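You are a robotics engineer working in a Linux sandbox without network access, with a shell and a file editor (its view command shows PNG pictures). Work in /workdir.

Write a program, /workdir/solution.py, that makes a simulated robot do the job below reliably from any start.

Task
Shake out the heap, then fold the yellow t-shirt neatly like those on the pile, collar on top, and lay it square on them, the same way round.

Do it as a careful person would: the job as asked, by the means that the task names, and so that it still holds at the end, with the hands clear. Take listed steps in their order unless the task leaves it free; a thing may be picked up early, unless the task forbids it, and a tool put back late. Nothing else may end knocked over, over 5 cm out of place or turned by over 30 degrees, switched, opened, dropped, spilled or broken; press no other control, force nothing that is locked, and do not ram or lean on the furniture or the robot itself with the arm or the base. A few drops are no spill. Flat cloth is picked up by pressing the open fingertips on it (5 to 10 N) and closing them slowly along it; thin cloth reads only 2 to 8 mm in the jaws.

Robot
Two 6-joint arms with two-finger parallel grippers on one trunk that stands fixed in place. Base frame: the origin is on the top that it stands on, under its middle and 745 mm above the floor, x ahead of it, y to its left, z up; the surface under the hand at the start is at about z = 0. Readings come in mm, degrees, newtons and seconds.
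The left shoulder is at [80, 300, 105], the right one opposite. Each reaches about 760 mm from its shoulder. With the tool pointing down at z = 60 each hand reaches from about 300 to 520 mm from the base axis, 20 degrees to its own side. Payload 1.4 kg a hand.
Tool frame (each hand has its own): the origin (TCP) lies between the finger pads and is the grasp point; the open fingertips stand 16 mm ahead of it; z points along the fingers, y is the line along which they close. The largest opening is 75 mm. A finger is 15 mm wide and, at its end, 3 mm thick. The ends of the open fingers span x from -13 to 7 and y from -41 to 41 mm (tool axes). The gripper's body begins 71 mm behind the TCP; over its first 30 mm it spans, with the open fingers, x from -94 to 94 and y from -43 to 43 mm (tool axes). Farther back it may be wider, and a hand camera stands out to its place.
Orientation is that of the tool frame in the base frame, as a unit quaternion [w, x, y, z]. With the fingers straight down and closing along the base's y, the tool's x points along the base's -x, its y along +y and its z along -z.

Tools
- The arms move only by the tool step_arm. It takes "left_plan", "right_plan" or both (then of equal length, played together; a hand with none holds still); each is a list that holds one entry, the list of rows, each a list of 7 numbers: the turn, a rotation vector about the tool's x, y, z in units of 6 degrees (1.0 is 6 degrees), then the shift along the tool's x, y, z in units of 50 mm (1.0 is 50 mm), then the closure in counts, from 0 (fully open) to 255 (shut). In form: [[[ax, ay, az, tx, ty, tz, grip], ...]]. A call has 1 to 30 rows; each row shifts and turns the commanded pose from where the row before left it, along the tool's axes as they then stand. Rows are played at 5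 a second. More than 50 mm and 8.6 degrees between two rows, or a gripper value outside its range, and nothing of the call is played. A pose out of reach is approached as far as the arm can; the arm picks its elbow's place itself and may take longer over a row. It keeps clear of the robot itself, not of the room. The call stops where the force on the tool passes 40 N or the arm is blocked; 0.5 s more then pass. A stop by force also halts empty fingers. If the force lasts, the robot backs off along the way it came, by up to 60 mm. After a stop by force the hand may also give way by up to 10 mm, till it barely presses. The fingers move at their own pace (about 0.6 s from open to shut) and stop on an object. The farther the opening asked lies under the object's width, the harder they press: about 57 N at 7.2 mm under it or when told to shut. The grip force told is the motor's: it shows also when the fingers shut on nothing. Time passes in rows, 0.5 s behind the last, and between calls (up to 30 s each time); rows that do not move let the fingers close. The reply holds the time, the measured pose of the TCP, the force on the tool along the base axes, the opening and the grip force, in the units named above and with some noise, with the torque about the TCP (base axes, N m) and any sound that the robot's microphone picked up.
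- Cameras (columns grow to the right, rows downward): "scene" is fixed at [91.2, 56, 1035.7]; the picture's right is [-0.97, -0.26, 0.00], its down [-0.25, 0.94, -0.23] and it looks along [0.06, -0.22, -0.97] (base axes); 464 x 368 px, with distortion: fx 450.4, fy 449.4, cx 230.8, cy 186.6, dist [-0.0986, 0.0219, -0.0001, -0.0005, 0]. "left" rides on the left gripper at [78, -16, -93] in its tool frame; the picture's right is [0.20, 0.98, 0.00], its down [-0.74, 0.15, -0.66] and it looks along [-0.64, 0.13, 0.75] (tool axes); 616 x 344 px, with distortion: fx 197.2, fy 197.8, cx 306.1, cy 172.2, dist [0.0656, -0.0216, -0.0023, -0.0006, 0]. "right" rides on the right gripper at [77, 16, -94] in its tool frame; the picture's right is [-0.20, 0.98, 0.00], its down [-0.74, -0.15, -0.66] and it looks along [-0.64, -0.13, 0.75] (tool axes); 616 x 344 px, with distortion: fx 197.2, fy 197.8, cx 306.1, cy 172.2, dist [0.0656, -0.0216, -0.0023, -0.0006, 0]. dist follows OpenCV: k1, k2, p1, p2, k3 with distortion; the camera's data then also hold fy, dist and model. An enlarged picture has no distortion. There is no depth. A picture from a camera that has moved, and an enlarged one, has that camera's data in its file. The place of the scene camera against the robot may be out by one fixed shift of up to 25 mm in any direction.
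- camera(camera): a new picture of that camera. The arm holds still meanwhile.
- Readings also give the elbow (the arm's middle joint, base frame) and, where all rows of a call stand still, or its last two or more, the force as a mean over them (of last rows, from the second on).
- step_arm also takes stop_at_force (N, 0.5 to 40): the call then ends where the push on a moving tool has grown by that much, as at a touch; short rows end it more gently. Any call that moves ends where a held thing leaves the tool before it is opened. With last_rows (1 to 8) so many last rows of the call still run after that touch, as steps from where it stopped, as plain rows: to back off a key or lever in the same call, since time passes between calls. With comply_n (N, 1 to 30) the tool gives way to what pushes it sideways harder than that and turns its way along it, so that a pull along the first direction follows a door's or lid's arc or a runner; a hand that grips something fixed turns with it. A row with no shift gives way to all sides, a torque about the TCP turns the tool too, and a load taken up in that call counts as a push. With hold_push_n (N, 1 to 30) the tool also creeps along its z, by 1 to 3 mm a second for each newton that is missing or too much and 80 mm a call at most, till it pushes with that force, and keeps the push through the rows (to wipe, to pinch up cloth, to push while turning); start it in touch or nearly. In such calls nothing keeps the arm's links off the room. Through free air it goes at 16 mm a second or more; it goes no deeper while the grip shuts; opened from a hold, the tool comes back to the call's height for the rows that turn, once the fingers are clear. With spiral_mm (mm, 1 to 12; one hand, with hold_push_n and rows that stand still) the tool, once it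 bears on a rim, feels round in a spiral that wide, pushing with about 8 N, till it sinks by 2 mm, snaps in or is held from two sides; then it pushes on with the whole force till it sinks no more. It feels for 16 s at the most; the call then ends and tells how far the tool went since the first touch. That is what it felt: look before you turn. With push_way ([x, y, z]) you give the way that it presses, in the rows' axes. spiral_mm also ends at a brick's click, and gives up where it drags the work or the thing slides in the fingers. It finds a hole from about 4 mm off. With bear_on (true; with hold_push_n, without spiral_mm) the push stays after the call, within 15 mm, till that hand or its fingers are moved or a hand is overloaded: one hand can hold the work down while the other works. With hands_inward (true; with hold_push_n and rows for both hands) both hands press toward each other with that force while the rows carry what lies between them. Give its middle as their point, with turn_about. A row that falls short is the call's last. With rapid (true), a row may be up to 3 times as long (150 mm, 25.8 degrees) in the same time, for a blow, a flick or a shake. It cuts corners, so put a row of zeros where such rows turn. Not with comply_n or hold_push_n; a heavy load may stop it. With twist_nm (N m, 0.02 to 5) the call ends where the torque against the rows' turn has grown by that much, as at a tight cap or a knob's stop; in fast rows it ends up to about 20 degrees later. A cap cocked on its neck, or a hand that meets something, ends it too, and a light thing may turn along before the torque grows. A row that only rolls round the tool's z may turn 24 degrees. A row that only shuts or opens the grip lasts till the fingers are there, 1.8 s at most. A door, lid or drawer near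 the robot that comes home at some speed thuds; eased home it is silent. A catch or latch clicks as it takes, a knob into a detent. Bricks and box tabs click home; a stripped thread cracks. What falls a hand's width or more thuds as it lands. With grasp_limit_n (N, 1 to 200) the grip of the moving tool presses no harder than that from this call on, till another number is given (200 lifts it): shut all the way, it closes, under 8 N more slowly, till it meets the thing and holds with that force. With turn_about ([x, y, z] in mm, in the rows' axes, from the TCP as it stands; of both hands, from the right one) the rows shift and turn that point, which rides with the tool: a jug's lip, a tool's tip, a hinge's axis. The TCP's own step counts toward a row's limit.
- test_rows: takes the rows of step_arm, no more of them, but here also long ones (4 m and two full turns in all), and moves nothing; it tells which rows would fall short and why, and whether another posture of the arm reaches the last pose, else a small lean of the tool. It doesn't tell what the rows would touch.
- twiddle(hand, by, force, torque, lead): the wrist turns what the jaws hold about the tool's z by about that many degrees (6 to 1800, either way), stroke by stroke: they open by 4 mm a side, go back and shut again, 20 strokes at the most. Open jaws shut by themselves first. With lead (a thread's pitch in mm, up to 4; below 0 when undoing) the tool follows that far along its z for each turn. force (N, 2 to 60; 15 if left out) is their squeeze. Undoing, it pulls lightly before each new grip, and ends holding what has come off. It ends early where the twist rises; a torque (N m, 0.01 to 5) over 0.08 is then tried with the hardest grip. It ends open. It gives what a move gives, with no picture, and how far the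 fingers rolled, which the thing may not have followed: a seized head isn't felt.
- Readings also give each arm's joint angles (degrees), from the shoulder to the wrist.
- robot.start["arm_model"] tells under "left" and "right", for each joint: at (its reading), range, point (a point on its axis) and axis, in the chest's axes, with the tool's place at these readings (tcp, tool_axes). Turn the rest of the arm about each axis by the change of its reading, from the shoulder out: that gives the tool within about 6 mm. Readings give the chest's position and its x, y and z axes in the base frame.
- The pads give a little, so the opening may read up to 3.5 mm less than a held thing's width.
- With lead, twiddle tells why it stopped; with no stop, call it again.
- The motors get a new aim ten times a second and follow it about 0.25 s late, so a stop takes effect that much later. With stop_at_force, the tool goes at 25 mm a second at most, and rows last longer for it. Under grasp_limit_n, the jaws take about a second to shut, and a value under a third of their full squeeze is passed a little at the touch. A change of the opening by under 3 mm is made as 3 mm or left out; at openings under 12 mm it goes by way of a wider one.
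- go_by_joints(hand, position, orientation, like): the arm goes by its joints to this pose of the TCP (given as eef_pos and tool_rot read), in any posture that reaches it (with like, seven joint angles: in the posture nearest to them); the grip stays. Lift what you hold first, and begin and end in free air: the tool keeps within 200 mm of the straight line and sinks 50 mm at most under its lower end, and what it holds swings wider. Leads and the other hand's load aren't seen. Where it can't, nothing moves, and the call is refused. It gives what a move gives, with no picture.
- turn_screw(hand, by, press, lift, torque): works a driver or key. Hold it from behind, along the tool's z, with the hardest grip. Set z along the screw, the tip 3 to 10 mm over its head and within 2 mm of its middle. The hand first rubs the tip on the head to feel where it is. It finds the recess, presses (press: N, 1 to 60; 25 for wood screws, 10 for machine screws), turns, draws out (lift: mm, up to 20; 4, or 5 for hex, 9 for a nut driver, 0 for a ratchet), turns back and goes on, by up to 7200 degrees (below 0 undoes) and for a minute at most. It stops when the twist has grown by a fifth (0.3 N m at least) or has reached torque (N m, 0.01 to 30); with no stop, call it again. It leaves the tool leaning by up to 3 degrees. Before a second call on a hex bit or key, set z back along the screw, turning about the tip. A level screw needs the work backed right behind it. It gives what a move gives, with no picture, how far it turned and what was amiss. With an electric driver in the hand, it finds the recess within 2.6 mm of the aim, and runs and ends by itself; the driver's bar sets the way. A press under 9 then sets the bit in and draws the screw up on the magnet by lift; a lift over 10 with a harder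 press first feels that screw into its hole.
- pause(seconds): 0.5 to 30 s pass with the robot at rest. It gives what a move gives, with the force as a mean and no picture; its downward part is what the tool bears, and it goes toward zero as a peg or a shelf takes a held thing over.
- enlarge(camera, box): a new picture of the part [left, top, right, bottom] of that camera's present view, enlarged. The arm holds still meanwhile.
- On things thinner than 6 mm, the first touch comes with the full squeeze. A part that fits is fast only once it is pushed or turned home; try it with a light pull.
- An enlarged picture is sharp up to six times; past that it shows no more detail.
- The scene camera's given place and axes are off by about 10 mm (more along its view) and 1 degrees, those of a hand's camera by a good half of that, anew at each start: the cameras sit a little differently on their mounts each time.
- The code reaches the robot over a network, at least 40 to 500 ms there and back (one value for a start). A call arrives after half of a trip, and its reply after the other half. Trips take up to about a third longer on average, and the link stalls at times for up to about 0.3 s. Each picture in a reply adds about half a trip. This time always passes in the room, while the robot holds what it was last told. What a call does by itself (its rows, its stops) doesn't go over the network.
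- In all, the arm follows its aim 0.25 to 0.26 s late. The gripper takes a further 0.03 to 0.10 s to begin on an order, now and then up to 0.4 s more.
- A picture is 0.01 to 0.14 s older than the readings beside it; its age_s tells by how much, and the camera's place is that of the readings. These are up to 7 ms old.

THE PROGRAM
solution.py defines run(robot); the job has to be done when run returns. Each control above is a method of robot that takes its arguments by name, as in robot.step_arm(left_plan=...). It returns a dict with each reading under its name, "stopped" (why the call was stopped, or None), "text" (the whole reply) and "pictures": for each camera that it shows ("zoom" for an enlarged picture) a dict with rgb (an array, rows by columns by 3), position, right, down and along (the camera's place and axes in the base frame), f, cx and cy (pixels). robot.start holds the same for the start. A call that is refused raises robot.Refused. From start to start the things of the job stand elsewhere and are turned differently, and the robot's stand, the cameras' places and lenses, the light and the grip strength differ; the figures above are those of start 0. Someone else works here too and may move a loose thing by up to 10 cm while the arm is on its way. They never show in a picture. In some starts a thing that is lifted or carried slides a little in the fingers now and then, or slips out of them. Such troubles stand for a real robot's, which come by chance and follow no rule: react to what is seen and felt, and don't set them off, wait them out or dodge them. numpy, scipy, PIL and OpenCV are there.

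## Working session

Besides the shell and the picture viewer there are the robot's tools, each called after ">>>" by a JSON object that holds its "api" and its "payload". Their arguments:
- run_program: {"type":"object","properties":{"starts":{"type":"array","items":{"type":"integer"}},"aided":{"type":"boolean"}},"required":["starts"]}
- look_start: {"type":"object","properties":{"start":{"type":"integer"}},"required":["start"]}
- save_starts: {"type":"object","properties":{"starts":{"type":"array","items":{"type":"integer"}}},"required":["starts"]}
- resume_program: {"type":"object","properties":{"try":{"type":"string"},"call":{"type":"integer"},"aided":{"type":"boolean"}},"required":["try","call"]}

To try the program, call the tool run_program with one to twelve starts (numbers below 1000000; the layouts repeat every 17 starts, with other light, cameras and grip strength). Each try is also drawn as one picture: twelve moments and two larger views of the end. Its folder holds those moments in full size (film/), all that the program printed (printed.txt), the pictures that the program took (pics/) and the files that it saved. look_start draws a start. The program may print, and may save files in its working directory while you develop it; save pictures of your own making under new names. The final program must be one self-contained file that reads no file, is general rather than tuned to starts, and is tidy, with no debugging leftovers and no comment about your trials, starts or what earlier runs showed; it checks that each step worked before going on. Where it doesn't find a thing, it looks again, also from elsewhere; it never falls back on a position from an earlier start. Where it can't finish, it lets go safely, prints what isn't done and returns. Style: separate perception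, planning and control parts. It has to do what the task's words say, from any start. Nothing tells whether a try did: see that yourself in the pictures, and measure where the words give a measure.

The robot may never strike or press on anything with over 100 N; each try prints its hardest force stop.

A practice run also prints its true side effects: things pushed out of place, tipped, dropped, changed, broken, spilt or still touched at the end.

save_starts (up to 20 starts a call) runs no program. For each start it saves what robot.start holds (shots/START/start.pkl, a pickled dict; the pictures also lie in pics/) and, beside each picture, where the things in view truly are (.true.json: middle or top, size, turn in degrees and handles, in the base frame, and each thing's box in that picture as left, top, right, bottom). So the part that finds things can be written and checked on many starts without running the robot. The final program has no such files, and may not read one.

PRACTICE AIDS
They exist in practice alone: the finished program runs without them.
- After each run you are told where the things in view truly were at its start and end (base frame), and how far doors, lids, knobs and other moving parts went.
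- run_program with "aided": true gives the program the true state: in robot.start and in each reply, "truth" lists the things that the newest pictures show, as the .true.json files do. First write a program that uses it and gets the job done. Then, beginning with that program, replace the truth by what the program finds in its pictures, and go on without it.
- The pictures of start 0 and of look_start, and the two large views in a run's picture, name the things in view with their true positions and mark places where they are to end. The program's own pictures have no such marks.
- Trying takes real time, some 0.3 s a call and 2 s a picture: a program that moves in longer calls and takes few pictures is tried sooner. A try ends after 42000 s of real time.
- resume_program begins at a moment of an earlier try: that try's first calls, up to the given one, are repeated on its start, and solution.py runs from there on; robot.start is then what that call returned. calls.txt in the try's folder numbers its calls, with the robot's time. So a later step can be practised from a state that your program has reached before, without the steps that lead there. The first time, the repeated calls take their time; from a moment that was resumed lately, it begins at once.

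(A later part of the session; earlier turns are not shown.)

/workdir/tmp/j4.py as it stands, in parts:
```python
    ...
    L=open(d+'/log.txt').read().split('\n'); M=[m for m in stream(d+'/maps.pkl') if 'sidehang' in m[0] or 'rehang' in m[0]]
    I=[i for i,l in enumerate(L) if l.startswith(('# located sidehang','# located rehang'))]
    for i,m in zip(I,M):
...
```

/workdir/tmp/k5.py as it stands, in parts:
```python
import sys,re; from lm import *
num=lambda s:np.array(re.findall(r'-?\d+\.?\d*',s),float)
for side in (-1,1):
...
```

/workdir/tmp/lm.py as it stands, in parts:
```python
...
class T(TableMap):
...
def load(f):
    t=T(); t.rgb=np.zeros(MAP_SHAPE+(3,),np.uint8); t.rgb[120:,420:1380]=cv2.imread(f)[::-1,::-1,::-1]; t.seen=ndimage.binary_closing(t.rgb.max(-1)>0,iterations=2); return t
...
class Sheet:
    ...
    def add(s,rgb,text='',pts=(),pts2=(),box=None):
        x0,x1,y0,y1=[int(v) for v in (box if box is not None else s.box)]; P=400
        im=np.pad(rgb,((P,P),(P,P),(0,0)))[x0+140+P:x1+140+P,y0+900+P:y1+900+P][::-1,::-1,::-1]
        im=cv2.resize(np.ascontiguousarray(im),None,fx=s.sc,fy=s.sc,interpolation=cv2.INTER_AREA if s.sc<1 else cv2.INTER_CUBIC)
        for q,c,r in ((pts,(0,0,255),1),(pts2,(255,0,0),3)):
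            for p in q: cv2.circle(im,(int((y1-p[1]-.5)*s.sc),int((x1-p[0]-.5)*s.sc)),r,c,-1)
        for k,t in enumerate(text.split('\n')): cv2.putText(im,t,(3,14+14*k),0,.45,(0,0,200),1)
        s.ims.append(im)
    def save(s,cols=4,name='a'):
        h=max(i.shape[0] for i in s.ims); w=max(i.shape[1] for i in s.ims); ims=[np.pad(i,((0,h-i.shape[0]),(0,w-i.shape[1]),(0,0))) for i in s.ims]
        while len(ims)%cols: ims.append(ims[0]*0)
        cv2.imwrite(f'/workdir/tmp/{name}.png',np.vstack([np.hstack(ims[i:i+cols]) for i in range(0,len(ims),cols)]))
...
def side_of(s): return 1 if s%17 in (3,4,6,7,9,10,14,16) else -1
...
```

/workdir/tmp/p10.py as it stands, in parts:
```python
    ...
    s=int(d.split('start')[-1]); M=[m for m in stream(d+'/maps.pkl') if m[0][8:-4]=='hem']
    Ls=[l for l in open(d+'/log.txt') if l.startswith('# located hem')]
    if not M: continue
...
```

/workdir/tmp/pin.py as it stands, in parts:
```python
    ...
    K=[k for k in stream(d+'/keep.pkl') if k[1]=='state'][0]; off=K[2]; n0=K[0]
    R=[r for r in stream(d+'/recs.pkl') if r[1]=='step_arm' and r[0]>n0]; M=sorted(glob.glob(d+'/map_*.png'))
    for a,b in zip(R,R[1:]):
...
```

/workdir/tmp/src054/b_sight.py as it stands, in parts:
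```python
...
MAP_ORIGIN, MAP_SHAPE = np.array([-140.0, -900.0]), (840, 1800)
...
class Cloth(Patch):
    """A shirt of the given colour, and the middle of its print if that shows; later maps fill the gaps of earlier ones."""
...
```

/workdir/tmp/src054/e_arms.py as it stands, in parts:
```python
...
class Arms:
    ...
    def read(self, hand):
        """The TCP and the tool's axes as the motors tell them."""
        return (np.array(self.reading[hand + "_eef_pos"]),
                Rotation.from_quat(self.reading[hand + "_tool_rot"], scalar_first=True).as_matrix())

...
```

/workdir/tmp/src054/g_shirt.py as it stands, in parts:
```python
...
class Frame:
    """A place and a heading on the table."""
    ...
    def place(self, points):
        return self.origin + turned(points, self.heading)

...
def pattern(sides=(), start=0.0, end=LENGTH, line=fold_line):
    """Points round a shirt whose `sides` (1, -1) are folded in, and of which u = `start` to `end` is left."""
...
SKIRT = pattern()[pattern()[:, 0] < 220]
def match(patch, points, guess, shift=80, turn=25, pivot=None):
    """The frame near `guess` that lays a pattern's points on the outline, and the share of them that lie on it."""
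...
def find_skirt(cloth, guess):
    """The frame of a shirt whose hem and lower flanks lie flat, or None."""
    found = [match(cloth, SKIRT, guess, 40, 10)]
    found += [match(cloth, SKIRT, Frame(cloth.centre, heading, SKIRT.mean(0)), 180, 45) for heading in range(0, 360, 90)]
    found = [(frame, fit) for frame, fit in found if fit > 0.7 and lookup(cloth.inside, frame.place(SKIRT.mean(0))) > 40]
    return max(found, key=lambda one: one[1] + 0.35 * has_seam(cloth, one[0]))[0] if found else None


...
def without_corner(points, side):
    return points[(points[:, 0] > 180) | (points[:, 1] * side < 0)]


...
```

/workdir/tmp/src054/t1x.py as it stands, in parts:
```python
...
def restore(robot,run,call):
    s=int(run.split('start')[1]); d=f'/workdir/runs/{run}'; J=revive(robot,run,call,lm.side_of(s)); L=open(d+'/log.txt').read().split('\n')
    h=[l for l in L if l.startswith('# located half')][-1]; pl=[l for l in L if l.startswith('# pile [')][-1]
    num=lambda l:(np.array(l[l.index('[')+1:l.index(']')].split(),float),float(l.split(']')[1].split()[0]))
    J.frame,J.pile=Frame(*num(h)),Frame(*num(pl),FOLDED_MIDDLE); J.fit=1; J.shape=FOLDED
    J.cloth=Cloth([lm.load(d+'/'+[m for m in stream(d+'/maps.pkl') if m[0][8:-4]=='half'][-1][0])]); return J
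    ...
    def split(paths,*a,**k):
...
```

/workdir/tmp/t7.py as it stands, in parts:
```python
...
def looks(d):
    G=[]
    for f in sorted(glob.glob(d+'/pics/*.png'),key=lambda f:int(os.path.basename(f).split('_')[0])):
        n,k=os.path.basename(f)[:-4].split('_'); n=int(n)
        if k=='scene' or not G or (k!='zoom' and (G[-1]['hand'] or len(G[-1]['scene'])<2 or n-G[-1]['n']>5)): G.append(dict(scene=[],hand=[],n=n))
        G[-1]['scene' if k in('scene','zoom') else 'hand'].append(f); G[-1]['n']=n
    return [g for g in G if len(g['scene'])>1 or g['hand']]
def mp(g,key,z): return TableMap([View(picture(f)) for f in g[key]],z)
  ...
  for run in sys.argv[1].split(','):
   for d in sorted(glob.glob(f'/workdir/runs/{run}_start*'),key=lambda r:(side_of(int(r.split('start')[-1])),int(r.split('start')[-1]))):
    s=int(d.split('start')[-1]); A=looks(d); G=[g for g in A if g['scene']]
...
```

```bash
cd /workdir/tmp; cat > t9.py <<'E'
# all first side hangs of dev runs: face-up map before, map after, gaps
from lm import *
import re,os
out=[]
for run in '040 042 043 044 045 046 052 053'.split():
  for d in sorted(glob.glob(f'/workdir/runs/{run}_start*')):
    fs=sorted(glob.glob(d+'/map_*.png'))
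    k=[i for i,f in enumerate(fs) if f.endswith('sidehang.png')]
    if not k or not os.path.exists(d+'/log.txt'): continue
    k=k[0]; before=[f for f in fs[:k] if f.endswith('hem.png')][-1]
    L=[l for l in open(d+'/log.txt') if re.match('# (pinched|located)',l)]
    j=[i for i,l in enumerate(L) if 'located sidehang' in l][0]; i=max(i for i in range(j) if 'located hem' in L[i])
    fr=lambda l:(lambda v:Frame(np.array(v[:2]),v[2]))([float(x) for x in re.findall(r'-?\d+\.?\d*',l)])
    i0=max(n for n in range(i) if 'pinched' in L[n]); i1=i0
    while 'pinched' in L[i1-1]: i1-=1
    g=lambda ls:[(l.split()[2][0],float(l.split('lag')[1].split()[0]),float(l.split('gap')[1].split()[0])) for l in ls]
    out.append(dict(name=d.split('/')[-1].replace('start',''),before=before,after=fs[k],F0=fr(L[i]),F1=fr(L[j]),gaps=g(L[i+1:j]),hem=g(L[i1:i0+1]),rehangs=[f for f in fs if 'rehang' in f],top=[f for f in fs if f.endswith('top.png')]))
pickle.dump(out,open('t9.pkl','wb'))
S=Sheet(.42,(190,600,-300,220))
for o in out:
    print(o['name'],o['hem'],o['gaps'],len(o['rehangs']))
    S.add(load(o['after']).rgb,o['name'])
S.save(9)
E
python t9.py
```

```text
040_190 [('l', 7.2, 2.7), ('r', 7.0, 2.1)] [('l', 0.8, 1.8), ('r', 2.2, 2.9)] 0
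040_191 [('l', 7.2, 5.2), ('r', 3.6, 3.0)] [('l', 3.2, 2.2), ('r', 0.6, 3.7)] 1
040_193 [('l', 9.2, 2.5), ('r', 1.2, 2.1)] [('l', -8.4, 2.3), ('r', 2.3, 2.5)] 1
040_194 [('l', 3.3, 2.3), ('r', 4.5, 2.5)] [('l', -0.1, 2.1), ('r', 4.7, 1.9)] 0
040_196 [('l', 9.7, 2.2), ('r', 3.3, 2.0)] [('l', -6.4, 1.8), ('r', 2.2, 3.1)] 0
040_197 [('l', 13.9, 2.0), ('r', 0.7, 1.7)] [('l', -9.3, 2.4), ('r', 1.4, 3.1)] 2
040_203 [('l', 9.8, 2.5), ('r', 2.6, 3.0)] [('l', -6.0, 2.3), ('r', 1.5, 2.7)] 0
042_207 [('l', 4.9, 3.5), ('r', 5.8, 2.0)] [('l', 3.2, 1.7), ('r', 1.8, 2.9)] 1
042_208 [('l', 4.6, 3.2), ('r', 5.5, 2.0)] [('l', 0.2, 2.0), ('r', 1.6, 2.8)] 0
042_210 [('l', 3.8, 3.1), ('r', 5.5, 1.6), ('r', 6.9, 3.4)] [('l', 1.6, 2.4), ('r', 1.4, 3.3)] 1
042_211 [('l', 2.3, 2.9), ('r', 4.1, 2.1)] [('l', 5.0, 1.8), ('r', 4.1, 2.6)] 2
042_213 [('l', 5.3, 4.2), ('r', 6.2, 2.0)] [('l', 0.2, 2.0), ('r', 1.8, 3.4)] 0
042_218 [('l', 4.3, 3.0), ('r', 5.0, 2.2)] [('l', 0.7, 2.2), ('r', -0.0, 2.2)] 0
044_224 [('l', 6.4, 4.8), ('r', 5.3, 2.6)] [('l', 2.6, 2.0), ('r', 3.9, 2.6)] 0
044_225 [('l', 2.9, 3.4), ('r', 5.5, 1.9)] [('l', 2.3, 1.5), ('r', 3.0, 3.4), ('l', -0.6, 1.5)] 0
044_227 [('l', 4.3, 2.7), ('r', 8.7, 1.9)] [('l', -1.0, 1.9), ('r', 3.5, 2.7)] 1
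044_228 [('l', 2.8, 3.1), ('r', 4.0, 1.9)] [('l', 3.1, 1.6), ('r', 1.9, 2.5), ('l', 3.1, 1.6)] 0
044_230 [('l', 4.6, 4.0), ('r', 3.9, 2.2)] [('l', 0.0, 2.9), ('r', -0.1, 2.9)] 1
044_231 [('l', 3.8, 4.7), ('r', 4.0, 2.0)] [('l', 1.8, 1.6), ('r', 0.9, 2.7), ('l', -1.3, 1.6)] 0
045_235 [('l', 2.9, 2.4), ('r', 6.1, 3.1)] [('l', 0.2, 2.0), ('r', 1.9, 2.0)] 2
045_237 [('l', 2.7, 3.1), ('r', 4.6, 0.0), ('r', 7.0, 3.4)] [('l', 1.5, 2.2), ('r', 1.9, 2.8)] 0
045_241 [('l', 4.0, 3.2), ('r', 4.4, 3.3)] [('l', 1.1, 2.3), ('r', 3.8, 2.6)] 0
045_242 [('l', 3.3, 3.1), ('r', 3.8, 2.1)] [('l', 4.3, 1.8), ('r', 2.0, 2.8)] 3
045_244 [('l', 1.7, 3.3), ('r', 5.2, 3.0)] [('l', 0.4, 2.1), ('r', 0.8, 2.7)] 0
045_245 [('l', 3.1, 3.2), ('r', 3.9, 2.5)] [('l', -0.1, 2.8), ('r', 1.9, 2.2)] 1
046_247 [('l', 6.7, 1.8), ('r', 3.4, 2.4)] [('l', -0.2, 1.5), ('r', 2.6, 2.1), ('l', -0.0, 1.8)] 1
046_248 [('l', 4.7, 2.6), ('r', 4.8, 2.2)] [('l', -2.3, 2.2), ('r', 2.5, 2.6)] 2
046_252 [('l', 3.6, 3.1), ('r', 7.8, 2.1)] [('l', 2.8, 1.8), ('r', 2.4, 2.4)] 0
046_254 [('l', 4.3, 3.2), ('r', 3.9, 1.5), ('r', 4.7, 3.8)] [('l', 0.2, 2.2), ('r', 2.0, 2.5)] 1
046_258 [('l', 3.9, 3.0), ('r', 5.4, 2.2)] [('l', -0.5, 2.2), ('r', 0.3, 2.2)] 2
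052_259 [('l', 4.9, 3.0), ('r', 6.6, 2.0)] [('l', 2.0, 1.8), ('r', 0.4, 4.0)] 0
052_261 [('l', 3.2, 3.2), ('r', 5.0, 3.5)] [('l', 0.4, 3.8), ('r', -0.3, 3.0)] 3
052_262 [('l', 3.7, 3.3), ('r', 4.1, 2.0)] [('l', 2.7, 1.8), ('r', 2.0, 2.4)] 3
052_264 [('l', 4.1, 3.0), ('r', 6.2, 1.8)] [('l', 3.0, 1.5), ('r', 2.3, 3.0), ('l', 1.5, 1.8)] 0
052_265 [('l', 3.0, 3.1), ('r', 4.7, 2.0)] [('l', 3.1, 1.7), ('r', 2.0, 2.4)] 1
052_269 [('l', 2.6, 2.6), ('r', 4.9, 2.6)] [('l', 1.3, 1.9), ('r', 2.4, 2.7)] 0
053_271 [('l', 3.1, 3.1), ('r', 5.6, 1.9)] [('l', 4.7, 1.7), ('r', 1.0, 2.6)] 0
053_275 [('l', 4.6, 2.9), ('r', 5.4, 2.1)] [('l', 1.7, 1.9), ('r', 3.6, 2.5)] 0
053_276 [('l', 4.7, 2.4), ('r', 6.6, 2.1)] [('l', 0.7, 2.4), ('r', 4.2, 3.6)] 1
053_278 [('l', 5.1, 4.4), ('r', 5.1, 2.0)] [('l', 1.2, 2.0), ('r', 1.9, 2.4)] 0
053_279 [('l', 3.7, 3.7), ('r', 4.3, 2.8)] [('l', 0.7, 2.2), ('r', 3.3, 3.1)] 0
053_282 [('l', 3.7, 4.0), ('r', 5.4, 2.0)] [('l', 1.7, 1.7), ('r', 2.3, 2.6)] 0
```

View /workdir/tmp/a.png

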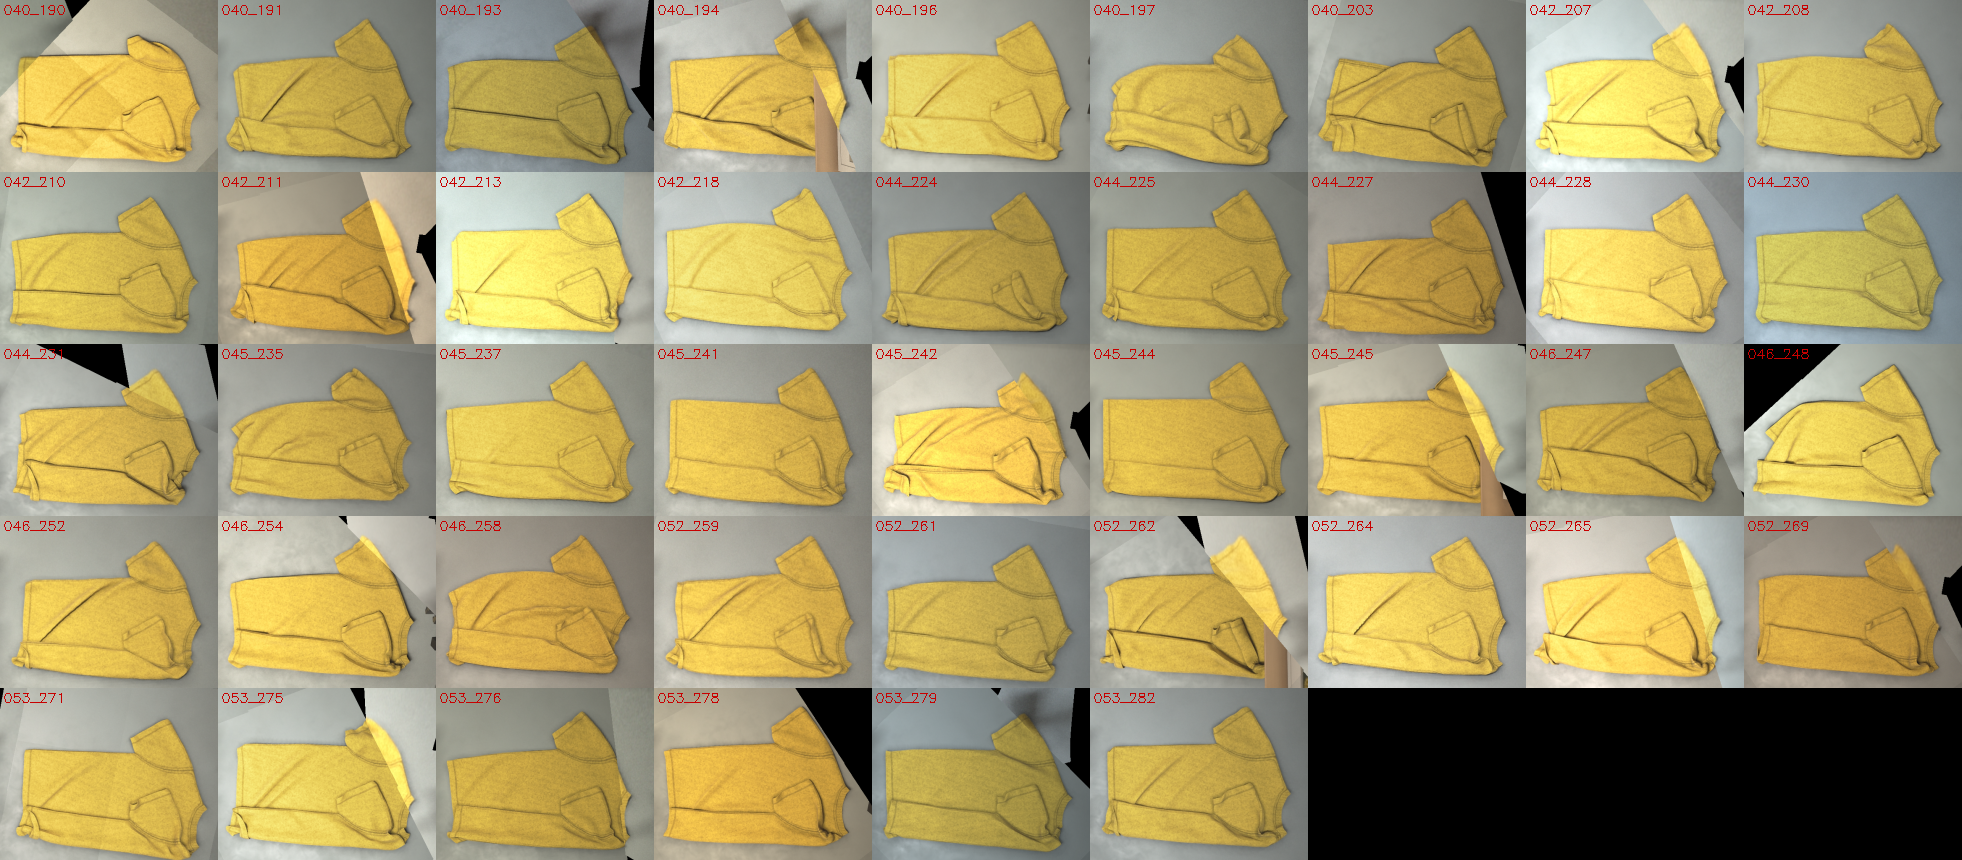

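```bash
cd /workdir/tmp; cat > t10.py <<'E'
from t7 import *
out=pickle.load(open('t9.pkl','rb'))
items=[]
for o in out:
    items.append((o['name'],load(o['before']).rgb,o['F0'],load(o['after']).rgb,o['F1']))
for s in (281,286,288,292,293,295):
    d=f'/workdir/runs/054_start{s}'; A=looks(d)
    idx=[i for i,g in enumerate(A) if g['scene']]
    first=max(j for i,j in zip(idx,idx[1:]) if j-i>8); G=[A[i] for i in idx if i>=first]
    C=[Cloth([mp(g,'scene',4.)]+([mp(g,'hand',4.)] if g['hand'] else [])) for g in G[:2]]
    F0=match(C[0],SKIRT,Frame([160,0],3))[0]; F1=match(C[1],without_corner(pattern([-1]),1),Frame([316,192],-93))[0]
    items.append((f'054_{s}',C[0].rgb,F0,C[1].rgb,F1))
def crop(rgb,F,u,v,sc):
    U,W=np.meshgrid(np.arange(u[1],u[0],-1/sc),np.arange(v[1],v[0],-1/sc),indexing='ij')
    P=(F.place(np.stack([U,W],-1))-MAP_ORIGIN).astype(np.float32); return cv2.remap(rgb[...,::-1].copy(),P[...,1],P[...,0],cv2.INTER_CUBIC)
R=[(n,crop(a,F0,(-30,470),(-270,270),1),crop(b,F1,(-30,470),(-130,270),1)) for n,a,F0,b,F1 in items]
pickle.dump(R,open('t10.pkl','wb'))
E
python t10.py; cat > t11.py <<'E'
from lm import *
R=pickle.load(open('t10.pkl','rb'))
def score(b):
    g=np.log(b[470-260:470-30,270-145:270-25,1].astype(float)+1)
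    return (cv2.GaussianBlur(g,(0,0),2.)-cv2.GaussianBlur(g,(0,0),8.))[8:-8,8:-8].std()
R.sort(key=lambda r:-score(r[2])); ims=[]
for n,a,b in R:
    h=a[400:,90:450].astype(float); h=np.clip(h*200/np.median(h[:50,40:-40,2]),0,255).astype(np.uint8)
    k=cv2.resize(np.ascontiguousarray(np.rot90(b,-1)),(125,100),interpolation=cv2.INTER_AREA)
    im=np.hstack([h,k]); cv2.putText(im,f'{n} {score(b)*1000:.0f}',(30,13),0,.45,(0,0,200),1); ims.append(im)
cv2.imwrite('a.png',np.vstack([np.hstack(ims[i:i+4]) for i in range(0,48,4)]))
E
python t11.py
```

```text
(no output)
```

View /workdir/tmp/a.png

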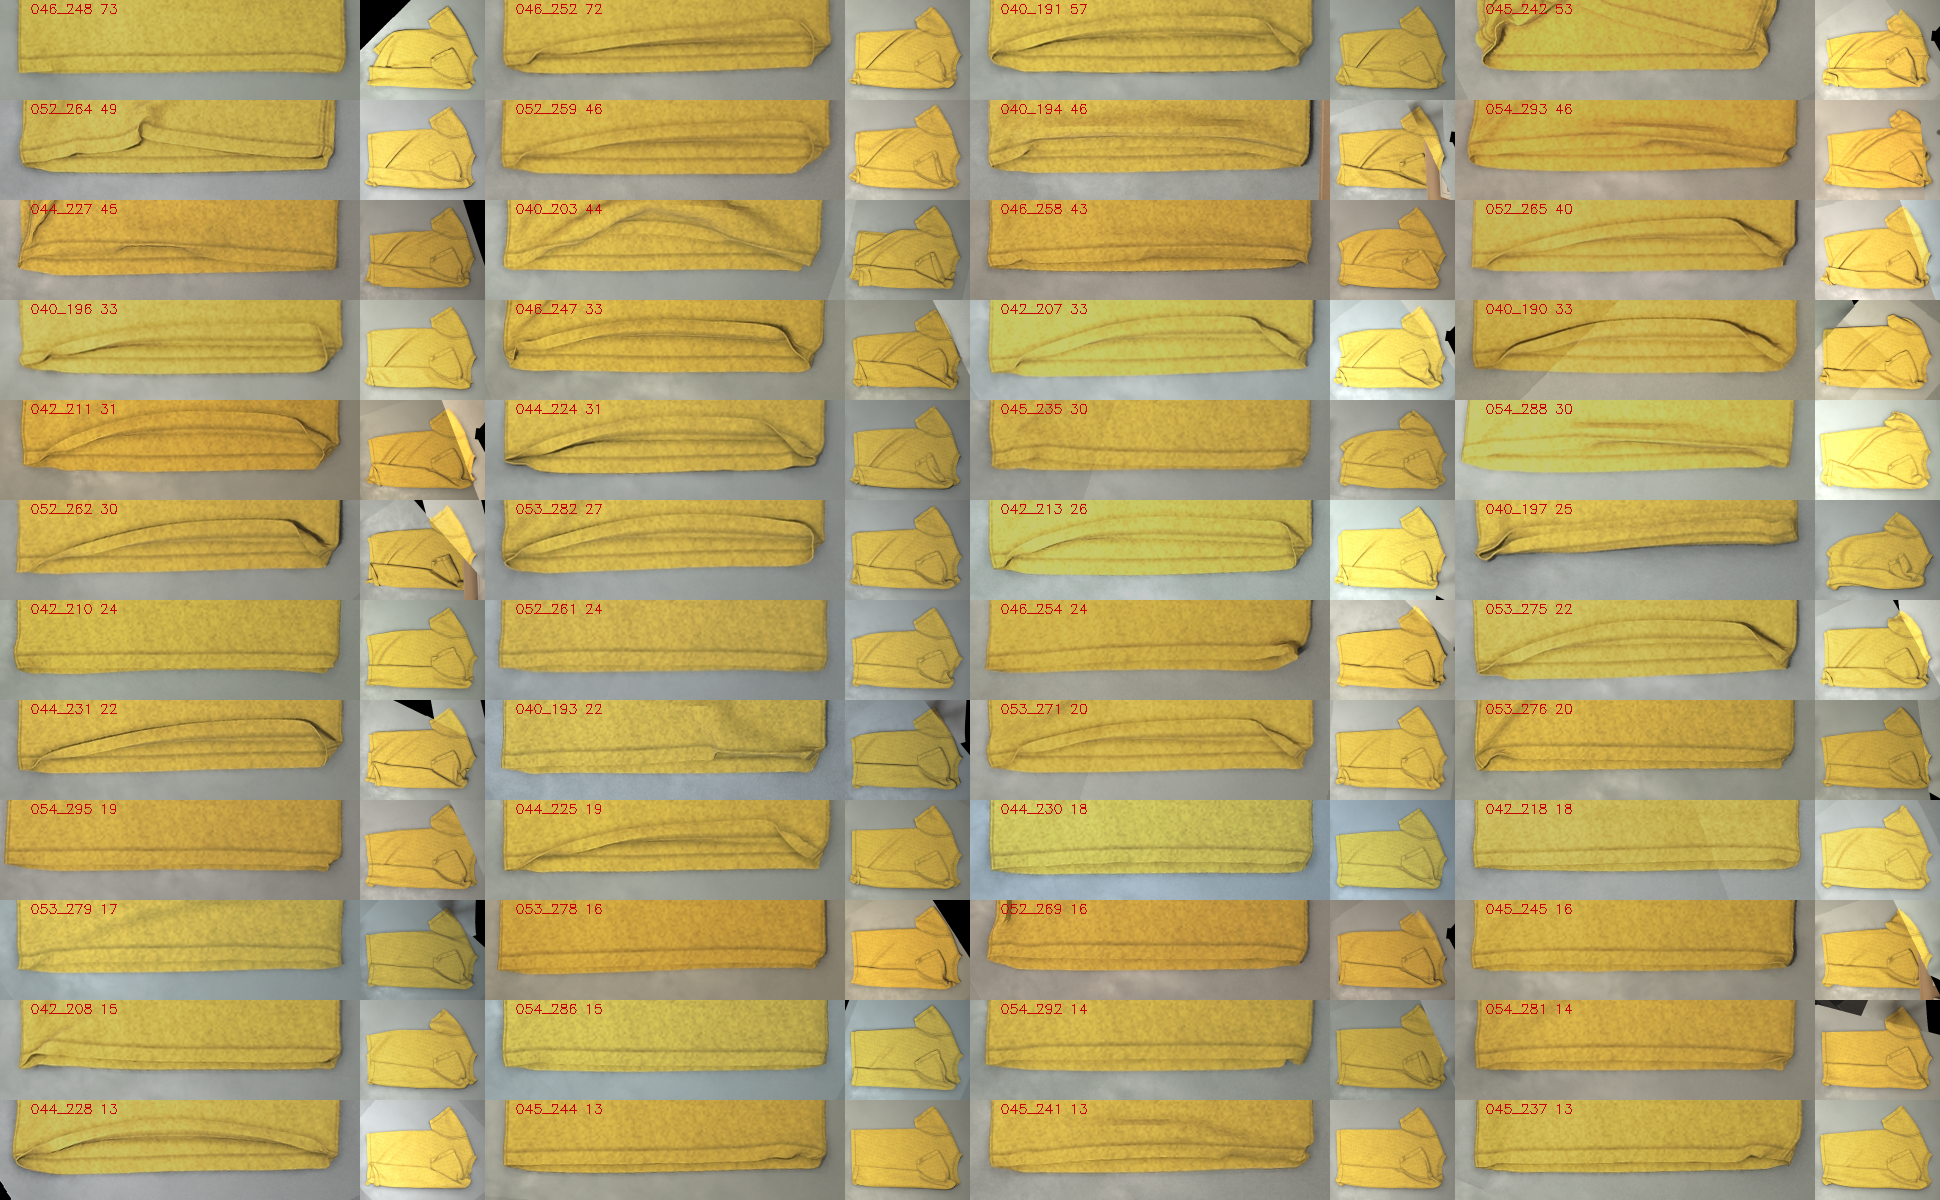

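```bash
cd /workdir/tmp; cat > t12.py <<'E'
# hem hangs: hem before and after, gaps
from lm import *
import re,os
def crop(rgb,F,u,v,sc):
    U,W=np.meshgrid(np.arange(u[1],u[0],-1/sc),np.arange(v[1],v[0],-1/sc),indexing='ij')
    P=(F.place(np.stack([U,W],-1))-MAP_ORIGIN).astype(np.float32); return cv2.remap(rgb[...,::-1].copy(),P[...,1],P[...,0],cv2.INTER_CUBIC)
out=[]
fr=lambda l:(lambda v:Frame(np.array(v[:2]),v[2]))([float(x) for x in re.findall(r'-?\d+\.?\d*',l)])
for run in '042 044 045 046 052 053'.split():
  for d in sorted(glob.glob(f'/workdir/runs/{run}_start*')):
    fs=sorted(glob.glob(d+'/map_*.png'))
    k=[i for i,f in enumerate(fs) if f.endswith('hem.png')]
    if not k: continue
    k=k[0]; T=open(d+'/log.txt').read()
    L=[l for l in T.split('\n') if re.match('# (pinched|located|take|mid|span)',l)]
    j=[i for i,l in enumerate(L) if 'located hem' in l][0]; i=max(i for i in range(j) if 'located' in L[i])
    g=[(l.split()[2][0],float(l.split('lag')[1].split()[0]),float(l.split('gap')[1].split()[0]),l[l.index('['):]) for l in L[i+1:j] if 'pinched' in l]
    if not g: continue
    b=load(fs[k-1]); F0=find_skirt(Cloth([b]),fr(L[i]))
    if F0 is None: continue
    a=load(fs[k]); s=int(d.split('start')[-1])
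    out.append(dict(name=f'{run}_{s}',side=side_of(s),g=g,F0=F0,b=crop(b.rgb,F0,(-25,75),(-180,180),1),a=crop(a.rgb,fr(L[j]),(-25,75),(-180,180),1),lines=L[i+1:j]))
pickle.dump(out,open('t12.pkl','wb'))
E
python t12.py; cat > t13.py <<'E'
from lm import *
out=pickle.load(open('t12.pkl','rb'))
def norm(h):
    h=h.astype(float); return np.clip(h*200/max(np.median(h[:50,40:-40,2]),20),0,255).astype(np.uint8)
for side,name in ((1,'a'),(-1,'c')):
    ims=[]
    for o in sorted([o for o in out if o['side']==side],key=lambda o:min({h:g for h,_,g,_ in o['g']}.values())):
        im=np.vstack([norm(o['b'])[::-1,::-1],norm(o['a'])]).copy()
        cv2.putText(im,o['name']+' '+' '.join(f'{h}{g}' for h,_,g,_ in o['g']),(30,112),0,.45,(0,0,200),1); ims.append(im)
        print(o['name'],o['F0'].origin,round(o['F0'].heading),o['g'],[l for l in o['lines'] if 'span' in l])
    while len(ims)%5: ims.append(ims[0]*0)
    cv2.imwrite(name+'.png',np.vstack([np.hstack(ims[i:i+5]) for i in range(0,len(ims),5)]))
print('\n'.join(out[-2]['lines']));print('\n'.join(out[-1]['lines']))
E
python t13.py
```

```text
052_264 [514.7  49.7] -174 [('l', 4.1, 3.0, '[ 3.7  2.  -3.2]'), ('r', 6.2, 1.8, '[ 7.   2.6 -1.9]')] ['# span 304.5149024714671']
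044_225 [499.2  82.8] -174 [('l', 2.9, 3.4, '[ 2.7  1.7 -3.3]'), ('r', 5.5, 1.9, '[ 5.7  3.3 -1.5]')] ['# span 309.60807732769825']
044_227 [498.8  31.8] -178 [('l', 4.3, 2.7, '[4.3 1.1 0.2]'), ('r', 8.7, 1.9, '[ 9.   1.1 -0. ]')] ['# span 312.1546697379414']
044_228 [496.5  66.1] -175 [('l', 2.8, 3.1, '[ 2.7  1.7 -4.3]'), ('r', 4.0, 1.9, '[ 4.3  2.7 -4.1]')] ['# span 308.5153429892675']
053_271 [495.6  53.1] -178 [('l', 3.1, 3.1, '[ 2.8  1.6 -4.7]'), ('r', 5.6, 1.9, '[ 5.8  1.3 -4.5]')] ['# span 311.1830838543227']
042_207 [497.6  49.6] -177 [('l', 4.9, 3.5, '[ 4.5  2.1 -0.9]'), ('r', 5.8, 2.0, '[ 5.9 -0.  -1.1]')] ['# span 308.37727795527593']
042_208 [516.   65.5] -176 [('l', 4.6, 3.2, '[ 4.7  0.  -3.2]'), ('r', 5.5, 2.0, '[ 6.5  3.3 -2.7]')] ['# span 310.5801797265489']
042_213 [519.2  51.3] -174 [('l', 5.3, 4.2, '[ 5.6 -0.4 -2.2]'), ('r', 6.2, 2.0, '[ 7.4  4.7 -1.9]')] ['# span 307.3213749463701']
044_231 [518.4  70.5] -173 [('l', 3.8, 4.7, '[ 3.6  2.2 -3.4]'), ('r', 4.0, 2.0, '[ 5.8  4.3 -2.2]')] ['# span 309.42110814035806']
052_259 [520.2  84. ] -173 [('l', 4.9, 3.0, '[ 4.6  1.5 -3.3]'), ('r', 6.6, 2.0, '[ 8.   2.8 -1.4]')] ['# span 313.3683587836924']
052_262 [512.9  62. ] -176 [('l', 3.7, 3.3, '[ 3.5  2.6 -3.1]'), ('r', 4.1, 2.0, '[4.4 3.5 0.6]')] ['# span 306.588004552518']
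052_265 [515.5  56.5] -175 [('l', 3.0, 3.1, '[ 2.9  1.2 -4.4]'), ('r', 4.7, 2.0, '[ 5.5  2.8 -2.1]')] ['# span 309.96166421727963']
053_278 [505.3  54.3] -175 [('l', 5.1, 4.4, '[ 5.   1.2 -2.5]'), ('r', 5.1, 2.0, '[ 5.2  2.  -2.5]')] ['# span 311.1389952238741']
053_282 [519.7  67.6] -173 [('l', 3.7, 4.0, '[ 3.4  2.8 -2.5]'), ('r', 5.4, 2.0, '[ 7.   3.1 -0. ]')] ['# span 307.0886979412789']
042_211 [487.1  68.9] -177 [('l', 2.3, 2.9, '[ 2.2  1.3 -4.5]'), ('r', 4.1, 2.1, '[ 4.3  1.1 -2.9]')] ['# span 309.3760177435728']
045_242 [503.9  50.9] -176 [('l', 3.3, 3.1, '[ 3.3  0.4 -3.1]'), ('r', 3.8, 2.1, '[ 4.1  2.5 -0.2]')] ['# span 280.54008945071337']
046_252 [525.   74.8] -172 [('l', 3.6, 3.1, '[ 3.7  0.4 -3.1]'), ('r', 7.8, 2.1, '[10.6  6.8 -1.3]')] ['# span 309.0830895327324']
053_275 [509.4  65.1] -175 [('l', 4.6, 2.9, '[4.  3.1 0.4]'), ('r', 5.4, 2.1, '[ 5.7  3.7 -1.6]')] ['# span 308.9648808806814']
053_276 [513.3  75.9] -174 [('l', 4.7, 2.4, '[ 4.3  1.9 -0.8]'), ('r', 6.6, 2.1, '[ 7.3  2.8 -0.3]')] ['# span 309.54949166904566']
042_218 [494.6  74.3] -177 [('l', 4.3, 3.0, '[ 4.2  1.6 -2.7]'), ('r', 5.0, 2.2, '[ 5.2  1.1 -1.8]')] ['# span 314.6036130959564']
044_230 [499.1  54.5] -176 [('l', 4.6, 4.0, '[ 4.5  0.8 -0.8]'), ('r', 3.9, 2.2, '[ 4.1  1.8 -0.4]')] ['# span 307.8137001549794']
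046_248 [510.9  54.5] -177 [('l', 4.7, 2.6, '[ 4.7  1.2 -6.3]'), ('r', 4.8, 2.2, '[ 5.1  2.2 -1.7]')] ['# span 308.8214691218877']
046_258 [498.5  73.1] -175 [('l', 3.9, 3.0, '[ 3.7  2.3 -2.2]'), ('r', 5.4, 2.2, '[ 5.6  2.7 -2.3]')] ['# span 310.14279009238993']
045_235 [514.7  75.8] -174 [('l', 2.9, 2.4, '[ 2.6  1.6 -2.5]'), ('r', 6.1, 3.1, '[ 7.   3.8 -1.1]')] ['# span 302.9602267278691']
045_245 [493.9  39.1] -179 [('l', 3.1, 3.2, '[ 3.1  2.2 -5.1]'), ('r', 3.9, 2.5, '[ 3.8  1.  -3.2]')] ['# span 304.0397270967158']
044_224 [496.4  62.5] -178 [('l', 6.4, 4.8, '[ 6.2  4.9 -1.6]'), ('r', 5.3, 2.6, '[ 5.4  0.5 -1.4]')] ['# span 306.2853354454115']
052_269 [486.9  79.3] -177 [('l', 2.6, 2.6, '[ 2.5  2.7 -3.6]'), ('r', 4.9, 2.6, '[ 5.2  2.5 -1.3]')] ['# span 302.0308374127636']
046_247 [498.2  61.6] -178 [('l', 4.3, 3.0, '[ 4.3  1.9 -0.4]'), ('r', 5.4, 2.7, '[5.3 2.  1.1]')] ['# span 309.13542083812143']
053_279 [480.3  64.4] -177 [('l', 3.7, 3.7, '[ 3.6  3.2 -4.7]'), ('r', 4.3, 2.8, '[ 4.3  1.1 -3.1]')] ['# span 311.3254055004324']
045_244 [495.8  55.5] -179 [('l', 1.7, 3.3, '[ 1.6  3.  -3.2]'), ('r', 5.2, 3.0, '[ 5.5  1.6 -2.1]')] ['# span 310.08165555395084']
042_210 [503.2  39.9] -176 [('l', 3.8, 3.1, '[ 3.8  0.7 -0.8]'), ('r', 5.5, 1.6, '[5.7 2.3 0. ]'), ('r', 6.9, 3.4, '[ 2.   7.8 -0.6]')] ['# span 309.96166421727963']
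045_237 [507.6  82.7] -174 [('l', 2.7, 3.1, '[ 2.5  1.8 -2.5]'), ('r', 4.6, 0.0, '[5.4 3.4 1.1]'), ('r', 7.0, 3.4, '[2.6 7.9 0.5]')] ['# span 305.97864975553745']
045_241 [508.9  57.7] -175 [('l', 4.0, 3.2, '[ 3.8  1.4 -3.5]'), ('r', 4.4, 3.3, '[ 4.8  4.2 -3. ]')] ['# span 308.0088085946454']
046_254 [498.   70.8] -176 [('l', 4.3, 3.2, '[ 4.1  1.7 -1.3]'), ('r', 3.9, 1.5, '[ 4.2  3.1 -3.1]'), ('r', 4.7, 3.8, '[-0.2  7.4 -3.2]')] ['# span 307.66148745027647']
052_261 [492.   28.4] -176 [('l', 3.2, 3.2, '[ 3.1  1.2 -3.6]'), ('r', 5.0, 3.5, '[ 5.2  1.7 -2.8]')] ['# span 310.60106453570654']
044_232 [533.3 -71.6] 176 [('l', 7.8, 1.7, '[ 9.8 -6.6  1.8]'), ('r', 5.6, 4.4, '[ 5.6 -0.8  0. ]')] ['# span 313.64841694155285']
052_256 [487.7 -36.9] 179 [('l', 5.6, 1.9, '[ 5.6  0.6 -3.6]'), ('r', 3.5, 3.5, '[ 3.5  0.8 -3.5]')] ['# span 314.0263146505578']
045_238 [514.8 -58.8] 176 [('l', 4.8, 2.6, '[ 5.6 -2.4 -0.6]'), ('r', 3.7, 2.0, '[ 3.7 -0.7 -2.2]')] ['# span 313.94900888142405']
046_246 [508.2 -35.8] -178 [('l', 2.2, 2.0, '[ 2.4 -0.8 -2.8]'), ('r', 0.8, 2.8, '[ 1.   1.5 -2.7]')] ['# span 311.10629352439645']
052_263 [503.7 -34.5] -178 [('l', 4.8, 2.3, '[ 5.1 -0.8 -3.1]'), ('r', 4.8, 2.0, '[ 5.   1.4 -2.2]')] ['# span 310.1400136232718']
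052_267 [503.8 -34.1] -177 [('l', 3.4, 2.5, '[ 3.3  0.9 -2.9]'), ('r', 5.8, 2.0, '[ 5.7 -0.9 -2.4]')] ['# span 315.3768618899896']
042_212 [513.5 -42.4] -174 [('l', 4.1, 2.1, '[ 4.5 -0.8 -2.4]'), ('r', 5.2, 2.9, '[ 6.3  4.2 -0.7]')] ['# span 306.3258341758275']
053_270 [512.7 -32.2] -179 [('l', 4.8, 3.4, '[ 5.  -0.8 -2. ]'), ('r', 5.4, 2.1, '[ 5.6  1.  -1.3]')] ['# span 309.06019460971396']
042_216 [515.9 -35.7] 179 [('l', 5.5, 2.2, '[ 5.8 -2.1 -2.4]'), ('r', 4.9, 2.7, '[ 4.8 -1.  -4. ]')] ['# span 318.13146544940844']
044_223 [519.4 -38.7] 179 [('l', 6.5, 2.4, '[ 6.8 -2.1 -0.6]'), ('r', 5.0, 2.2, '[ 5.2  0.9 -1. ]')] ['# span 314.0467800264368']
044_226 [527.1 -71.7] 179 [('l', 4.8, 2.2, '[ 6.1 -3.5  0.7]'), ('r', 4.0, 2.4, '[ 4.6  1.2 -0.7]')] ['# span 312.09311478416714']
044_229 [516.  -49.2] 179 [('l', 5.4, 4.0, '[ 5.6 -1.  -0.8]'), ('r', 4.3, 2.2, '[ 4.3 -0.2 -1. ]')] ['# span 309.06019460971396']
045_236 [509.  -50.5] 178 [('l', 5.9, 2.2, '[ 6.1 -0.9 -0.6]'), ('r', 3.9, 2.4, '[ 3.8 -1.  -1.3]')] ['# span 311.16057916740107']
045_240 [500.6 -25.3] -179 [('l', 5.3, 3.6, '[ 5.4 -0.2 -1.1]'), ('r', 5.7, 2.2, '[ 5.8 -0.1 -1.7]')] ['# span 312.08111493438315']
046_249 [519.8 -40.2] -177 [('l', 4.5, 2.2, '[ 4.9 -1.5 -2. ]'), ('r', 5.6, 2.3, '[ 6.4  2.2 -0.2]')] ['# span 311.8729037194296']
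046_253 [505.4 -27.5] -178 [('l', 6.4, 2.6, '[ 6.6 -0.  -2.4]'), ('r', 6.2, 2.2, '[ 6.2 -0.5 -1.4]')] ['# span 313.08872921601323']
046_255 [509.9 -37.8] 179 [('l', 4.1, 2.2, '[ 4.2 -0.8 -1.4]'), ('r', 5.1, 2.9, '[ 5.  -1.2 -2.1]')] ['# span 315.08031729365956']
053_272 [511.5 -54.7] 177 [('l', 3.1, 2.2, '[ 3.5 -2.8 -0.6]'), ('r', 5.7, 2.2, '[ 5.8  0.1 -2.5]')] ['# span 315.38518482583777']
053_277 [505.8 -24.5] -177 [('l', 4.9, 2.5, '[ 5.  -0.1 -2.8]'), ('r', 5.8, 2.2, '[ 5.9  0.3 -1.6]')] ['# span 316.78780973839497']
042_204 [503.4 -27.8] -179 [('l', 4.6, 2.3, '[ 4.6  0.  -2.1]'), ('r', 4.3, 2.6, '[ 4.4  0.5 -2.3]')] ['# span 314.059204761178']
044_221 [514.2 -62.3] 176 [('l', 5.6, 2.6, '[ 5.9 -3.5  0.1]'), ('r', 4.1, 2.3, '[ 4.1 -0.4 -1.8]')] ['# span 312.72925197278175']
045_234 [518.7 -36.2] 178 [('l', 4.5, 2.3, '[ 5.  -1.4 -3.1]'), ('r', 4.6, 2.3, '[ 4.7 -0.  -3.6]')] ['# span 312.32432915661946']
046_250 [527.4 -46.3] 177 [('l', 7.2, 2.3, '[ 8.8 -5.1 -0.4]'), ('r', 4.8, 4.3, '[ 5.   0.6 -1.7]')] ['# span 305.58999381651']
046_251 [525.5 -62.3] 174 [('l', 6.2, 2.7, '[ 8.4 -4.7  0.8]'), ('r', 6.5, 2.3, '[ 6.6 -0.4 -0.6]')] ['# span 312.7854484247514']
052_257 [508.  -38.7] 178 [('l', 8.0, 4.1, '[ 8.2 -0.8 -1.7]'), ('r', 5.1, 2.3, '[ 5.3  0.5 -2.5]')] ['# span 316.04084694693944']
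052_260 [503.4 -33.8] -179 [('l', 4.5, 2.3, '[ 4.6 -0.4 -2.6]'), ('r', 4.3, 4.0, '[ 4.4  0.1 -2.3]')] ['# span 314.0221117689377']
052_266 [507.4 -44.7] 178 [('l', 4.9, 3.4, '[ 5.1 -1.  -2.8]'), ('r', 4.7, 2.3, '[ 4.5 -1.2 -3.6]')] ['# span 312.2002647252315']
053_268 [490.4 -22.6] 178 [('l', 3.8, 2.3, '[ 3.9 -0.1 -3.2]'), ('r', 3.6, 2.3, '[ 3.6 -0.2 -2.4]')] ['# span 306.13679271579883']
042_205 [510.4 -62.3] 177 [('l', 3.7, 2.4, '[ 4.2 -4.1 -1.2]'), ('r', 4.5, 3.0, '[ 4.4 -1.3 -2.8]')] ['# span 311.40743926526505']
044_222 [503.2 -32. ] 179 [('l', 5.2, 2.4, '[ 5.3 -0.6 -3.3]'), ('r', 4.5, 2.4, '[ 4.5 -0.8 -2.9]')] ['# span 312.0441928666142']
045_233 [504.6 -41.8] 179 [('l', 4.7, 2.4, '[ 4.9 -0.8 -1.7]'), ('r', 3.5, 2.4, '[ 3.4 -1.6 -2.8]')] ['# span 316.0588178765644']
046_243 [505.8 -31.4] -178 [('l', 6.1, 2.4, '[ 6.1 -0.7 -2.3]'), ('r', 5.8, 3.0, '[ 5.8 -0.3 -2. ]')] ['# span 315.1048999934285']
045_239 [495.7 -41.4] -178 [('l', 3.5, 2.5, '[ 3.6 -0.6 -3.7]'), ('r', 3.3, 2.5, '[ 3.2 -1.  -3.5]')] ['# span 311.12474343884645']
042_209 [505.7 -37.6] 179 [('l', 4.3, 2.6, '[ 4.6 -1.8 -2.7]'), ('r', 3.3, 2.6, '[ 3.3  0.1 -2.4]')] ['# span 314.0116956814509']
053_280 [502.4 -44.3] 179 [('l', 5.1, 3.0, '[ 5.4 -1.3 -2.7]'), ('r', 5.2, 2.7, '[ 5.1 -0.8 -4.2]')] ['# span 313.1649715913763']
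053_284 [513.5 -35.2] 180 [('l', 7.2, 3.9, '[ 7.2  0.  -1.4]'), ('r', 6.0, 2.8, '[ 5.9 -1.6 -2.1]')] ['# span 316.01470552899906']
# take {'left': array([475. , 213.8,  16.2, -83.3,  -7. ,  -4.9]), 'right': array([507.5, -90.3,  16.6,  69.7,   2.7,  28.9])} {'left': array([584.4, 200.1, 427.3, -90.1,  94.6, -18. ]), 'right': array([ 584.9, -105.1,  428.1,   52.1,   94.2,  -47.7])}
# mid left -0.3 5.8 short 6.1 [-1.8  1.1  5.2] 22.8
# mid right -0.4 5.4 short 5.8 [-1.5 -1.3  2.3] 25.7
# pinched left Scoop 37 lag 3.7 gap 4.0 [ 3.4  2.8 -2.5]
# pinched right Scoop 37 lag 5.4 gap 2.0 [ 7.   3.1 -0. ]
# span 307.0886979412789
# take {'left': array([489.2, 122.3,  16.8, -81.2,  -4.4, -20.9]), 'right': array([ 486.5, -193. ,   16.7,   80.8,   -5.5,   13. ])} {'left': array([550. , 105.1, 454.2, -52.1,  83.3,  54.6]), 'right': array([ 549.5, -208.9,  454.2,   81.3,   97.7,   18.2])}
# mid left -1.5 6.1 short 7.7 [-2.6  1.7  6.4] 23.3
# mid right 0.8 6.8 short 6.0 [-2.3 -1.   3. ] 23.1
# pinched left Scoop 37 lag 7.2 gap 3.9 [ 7.2  0.  -1.4]
# pinched right Scoop 37 lag 6.0 gap 2.8 [ 5.9 -1.6 -2.1]
# span 316.01470552899906
```

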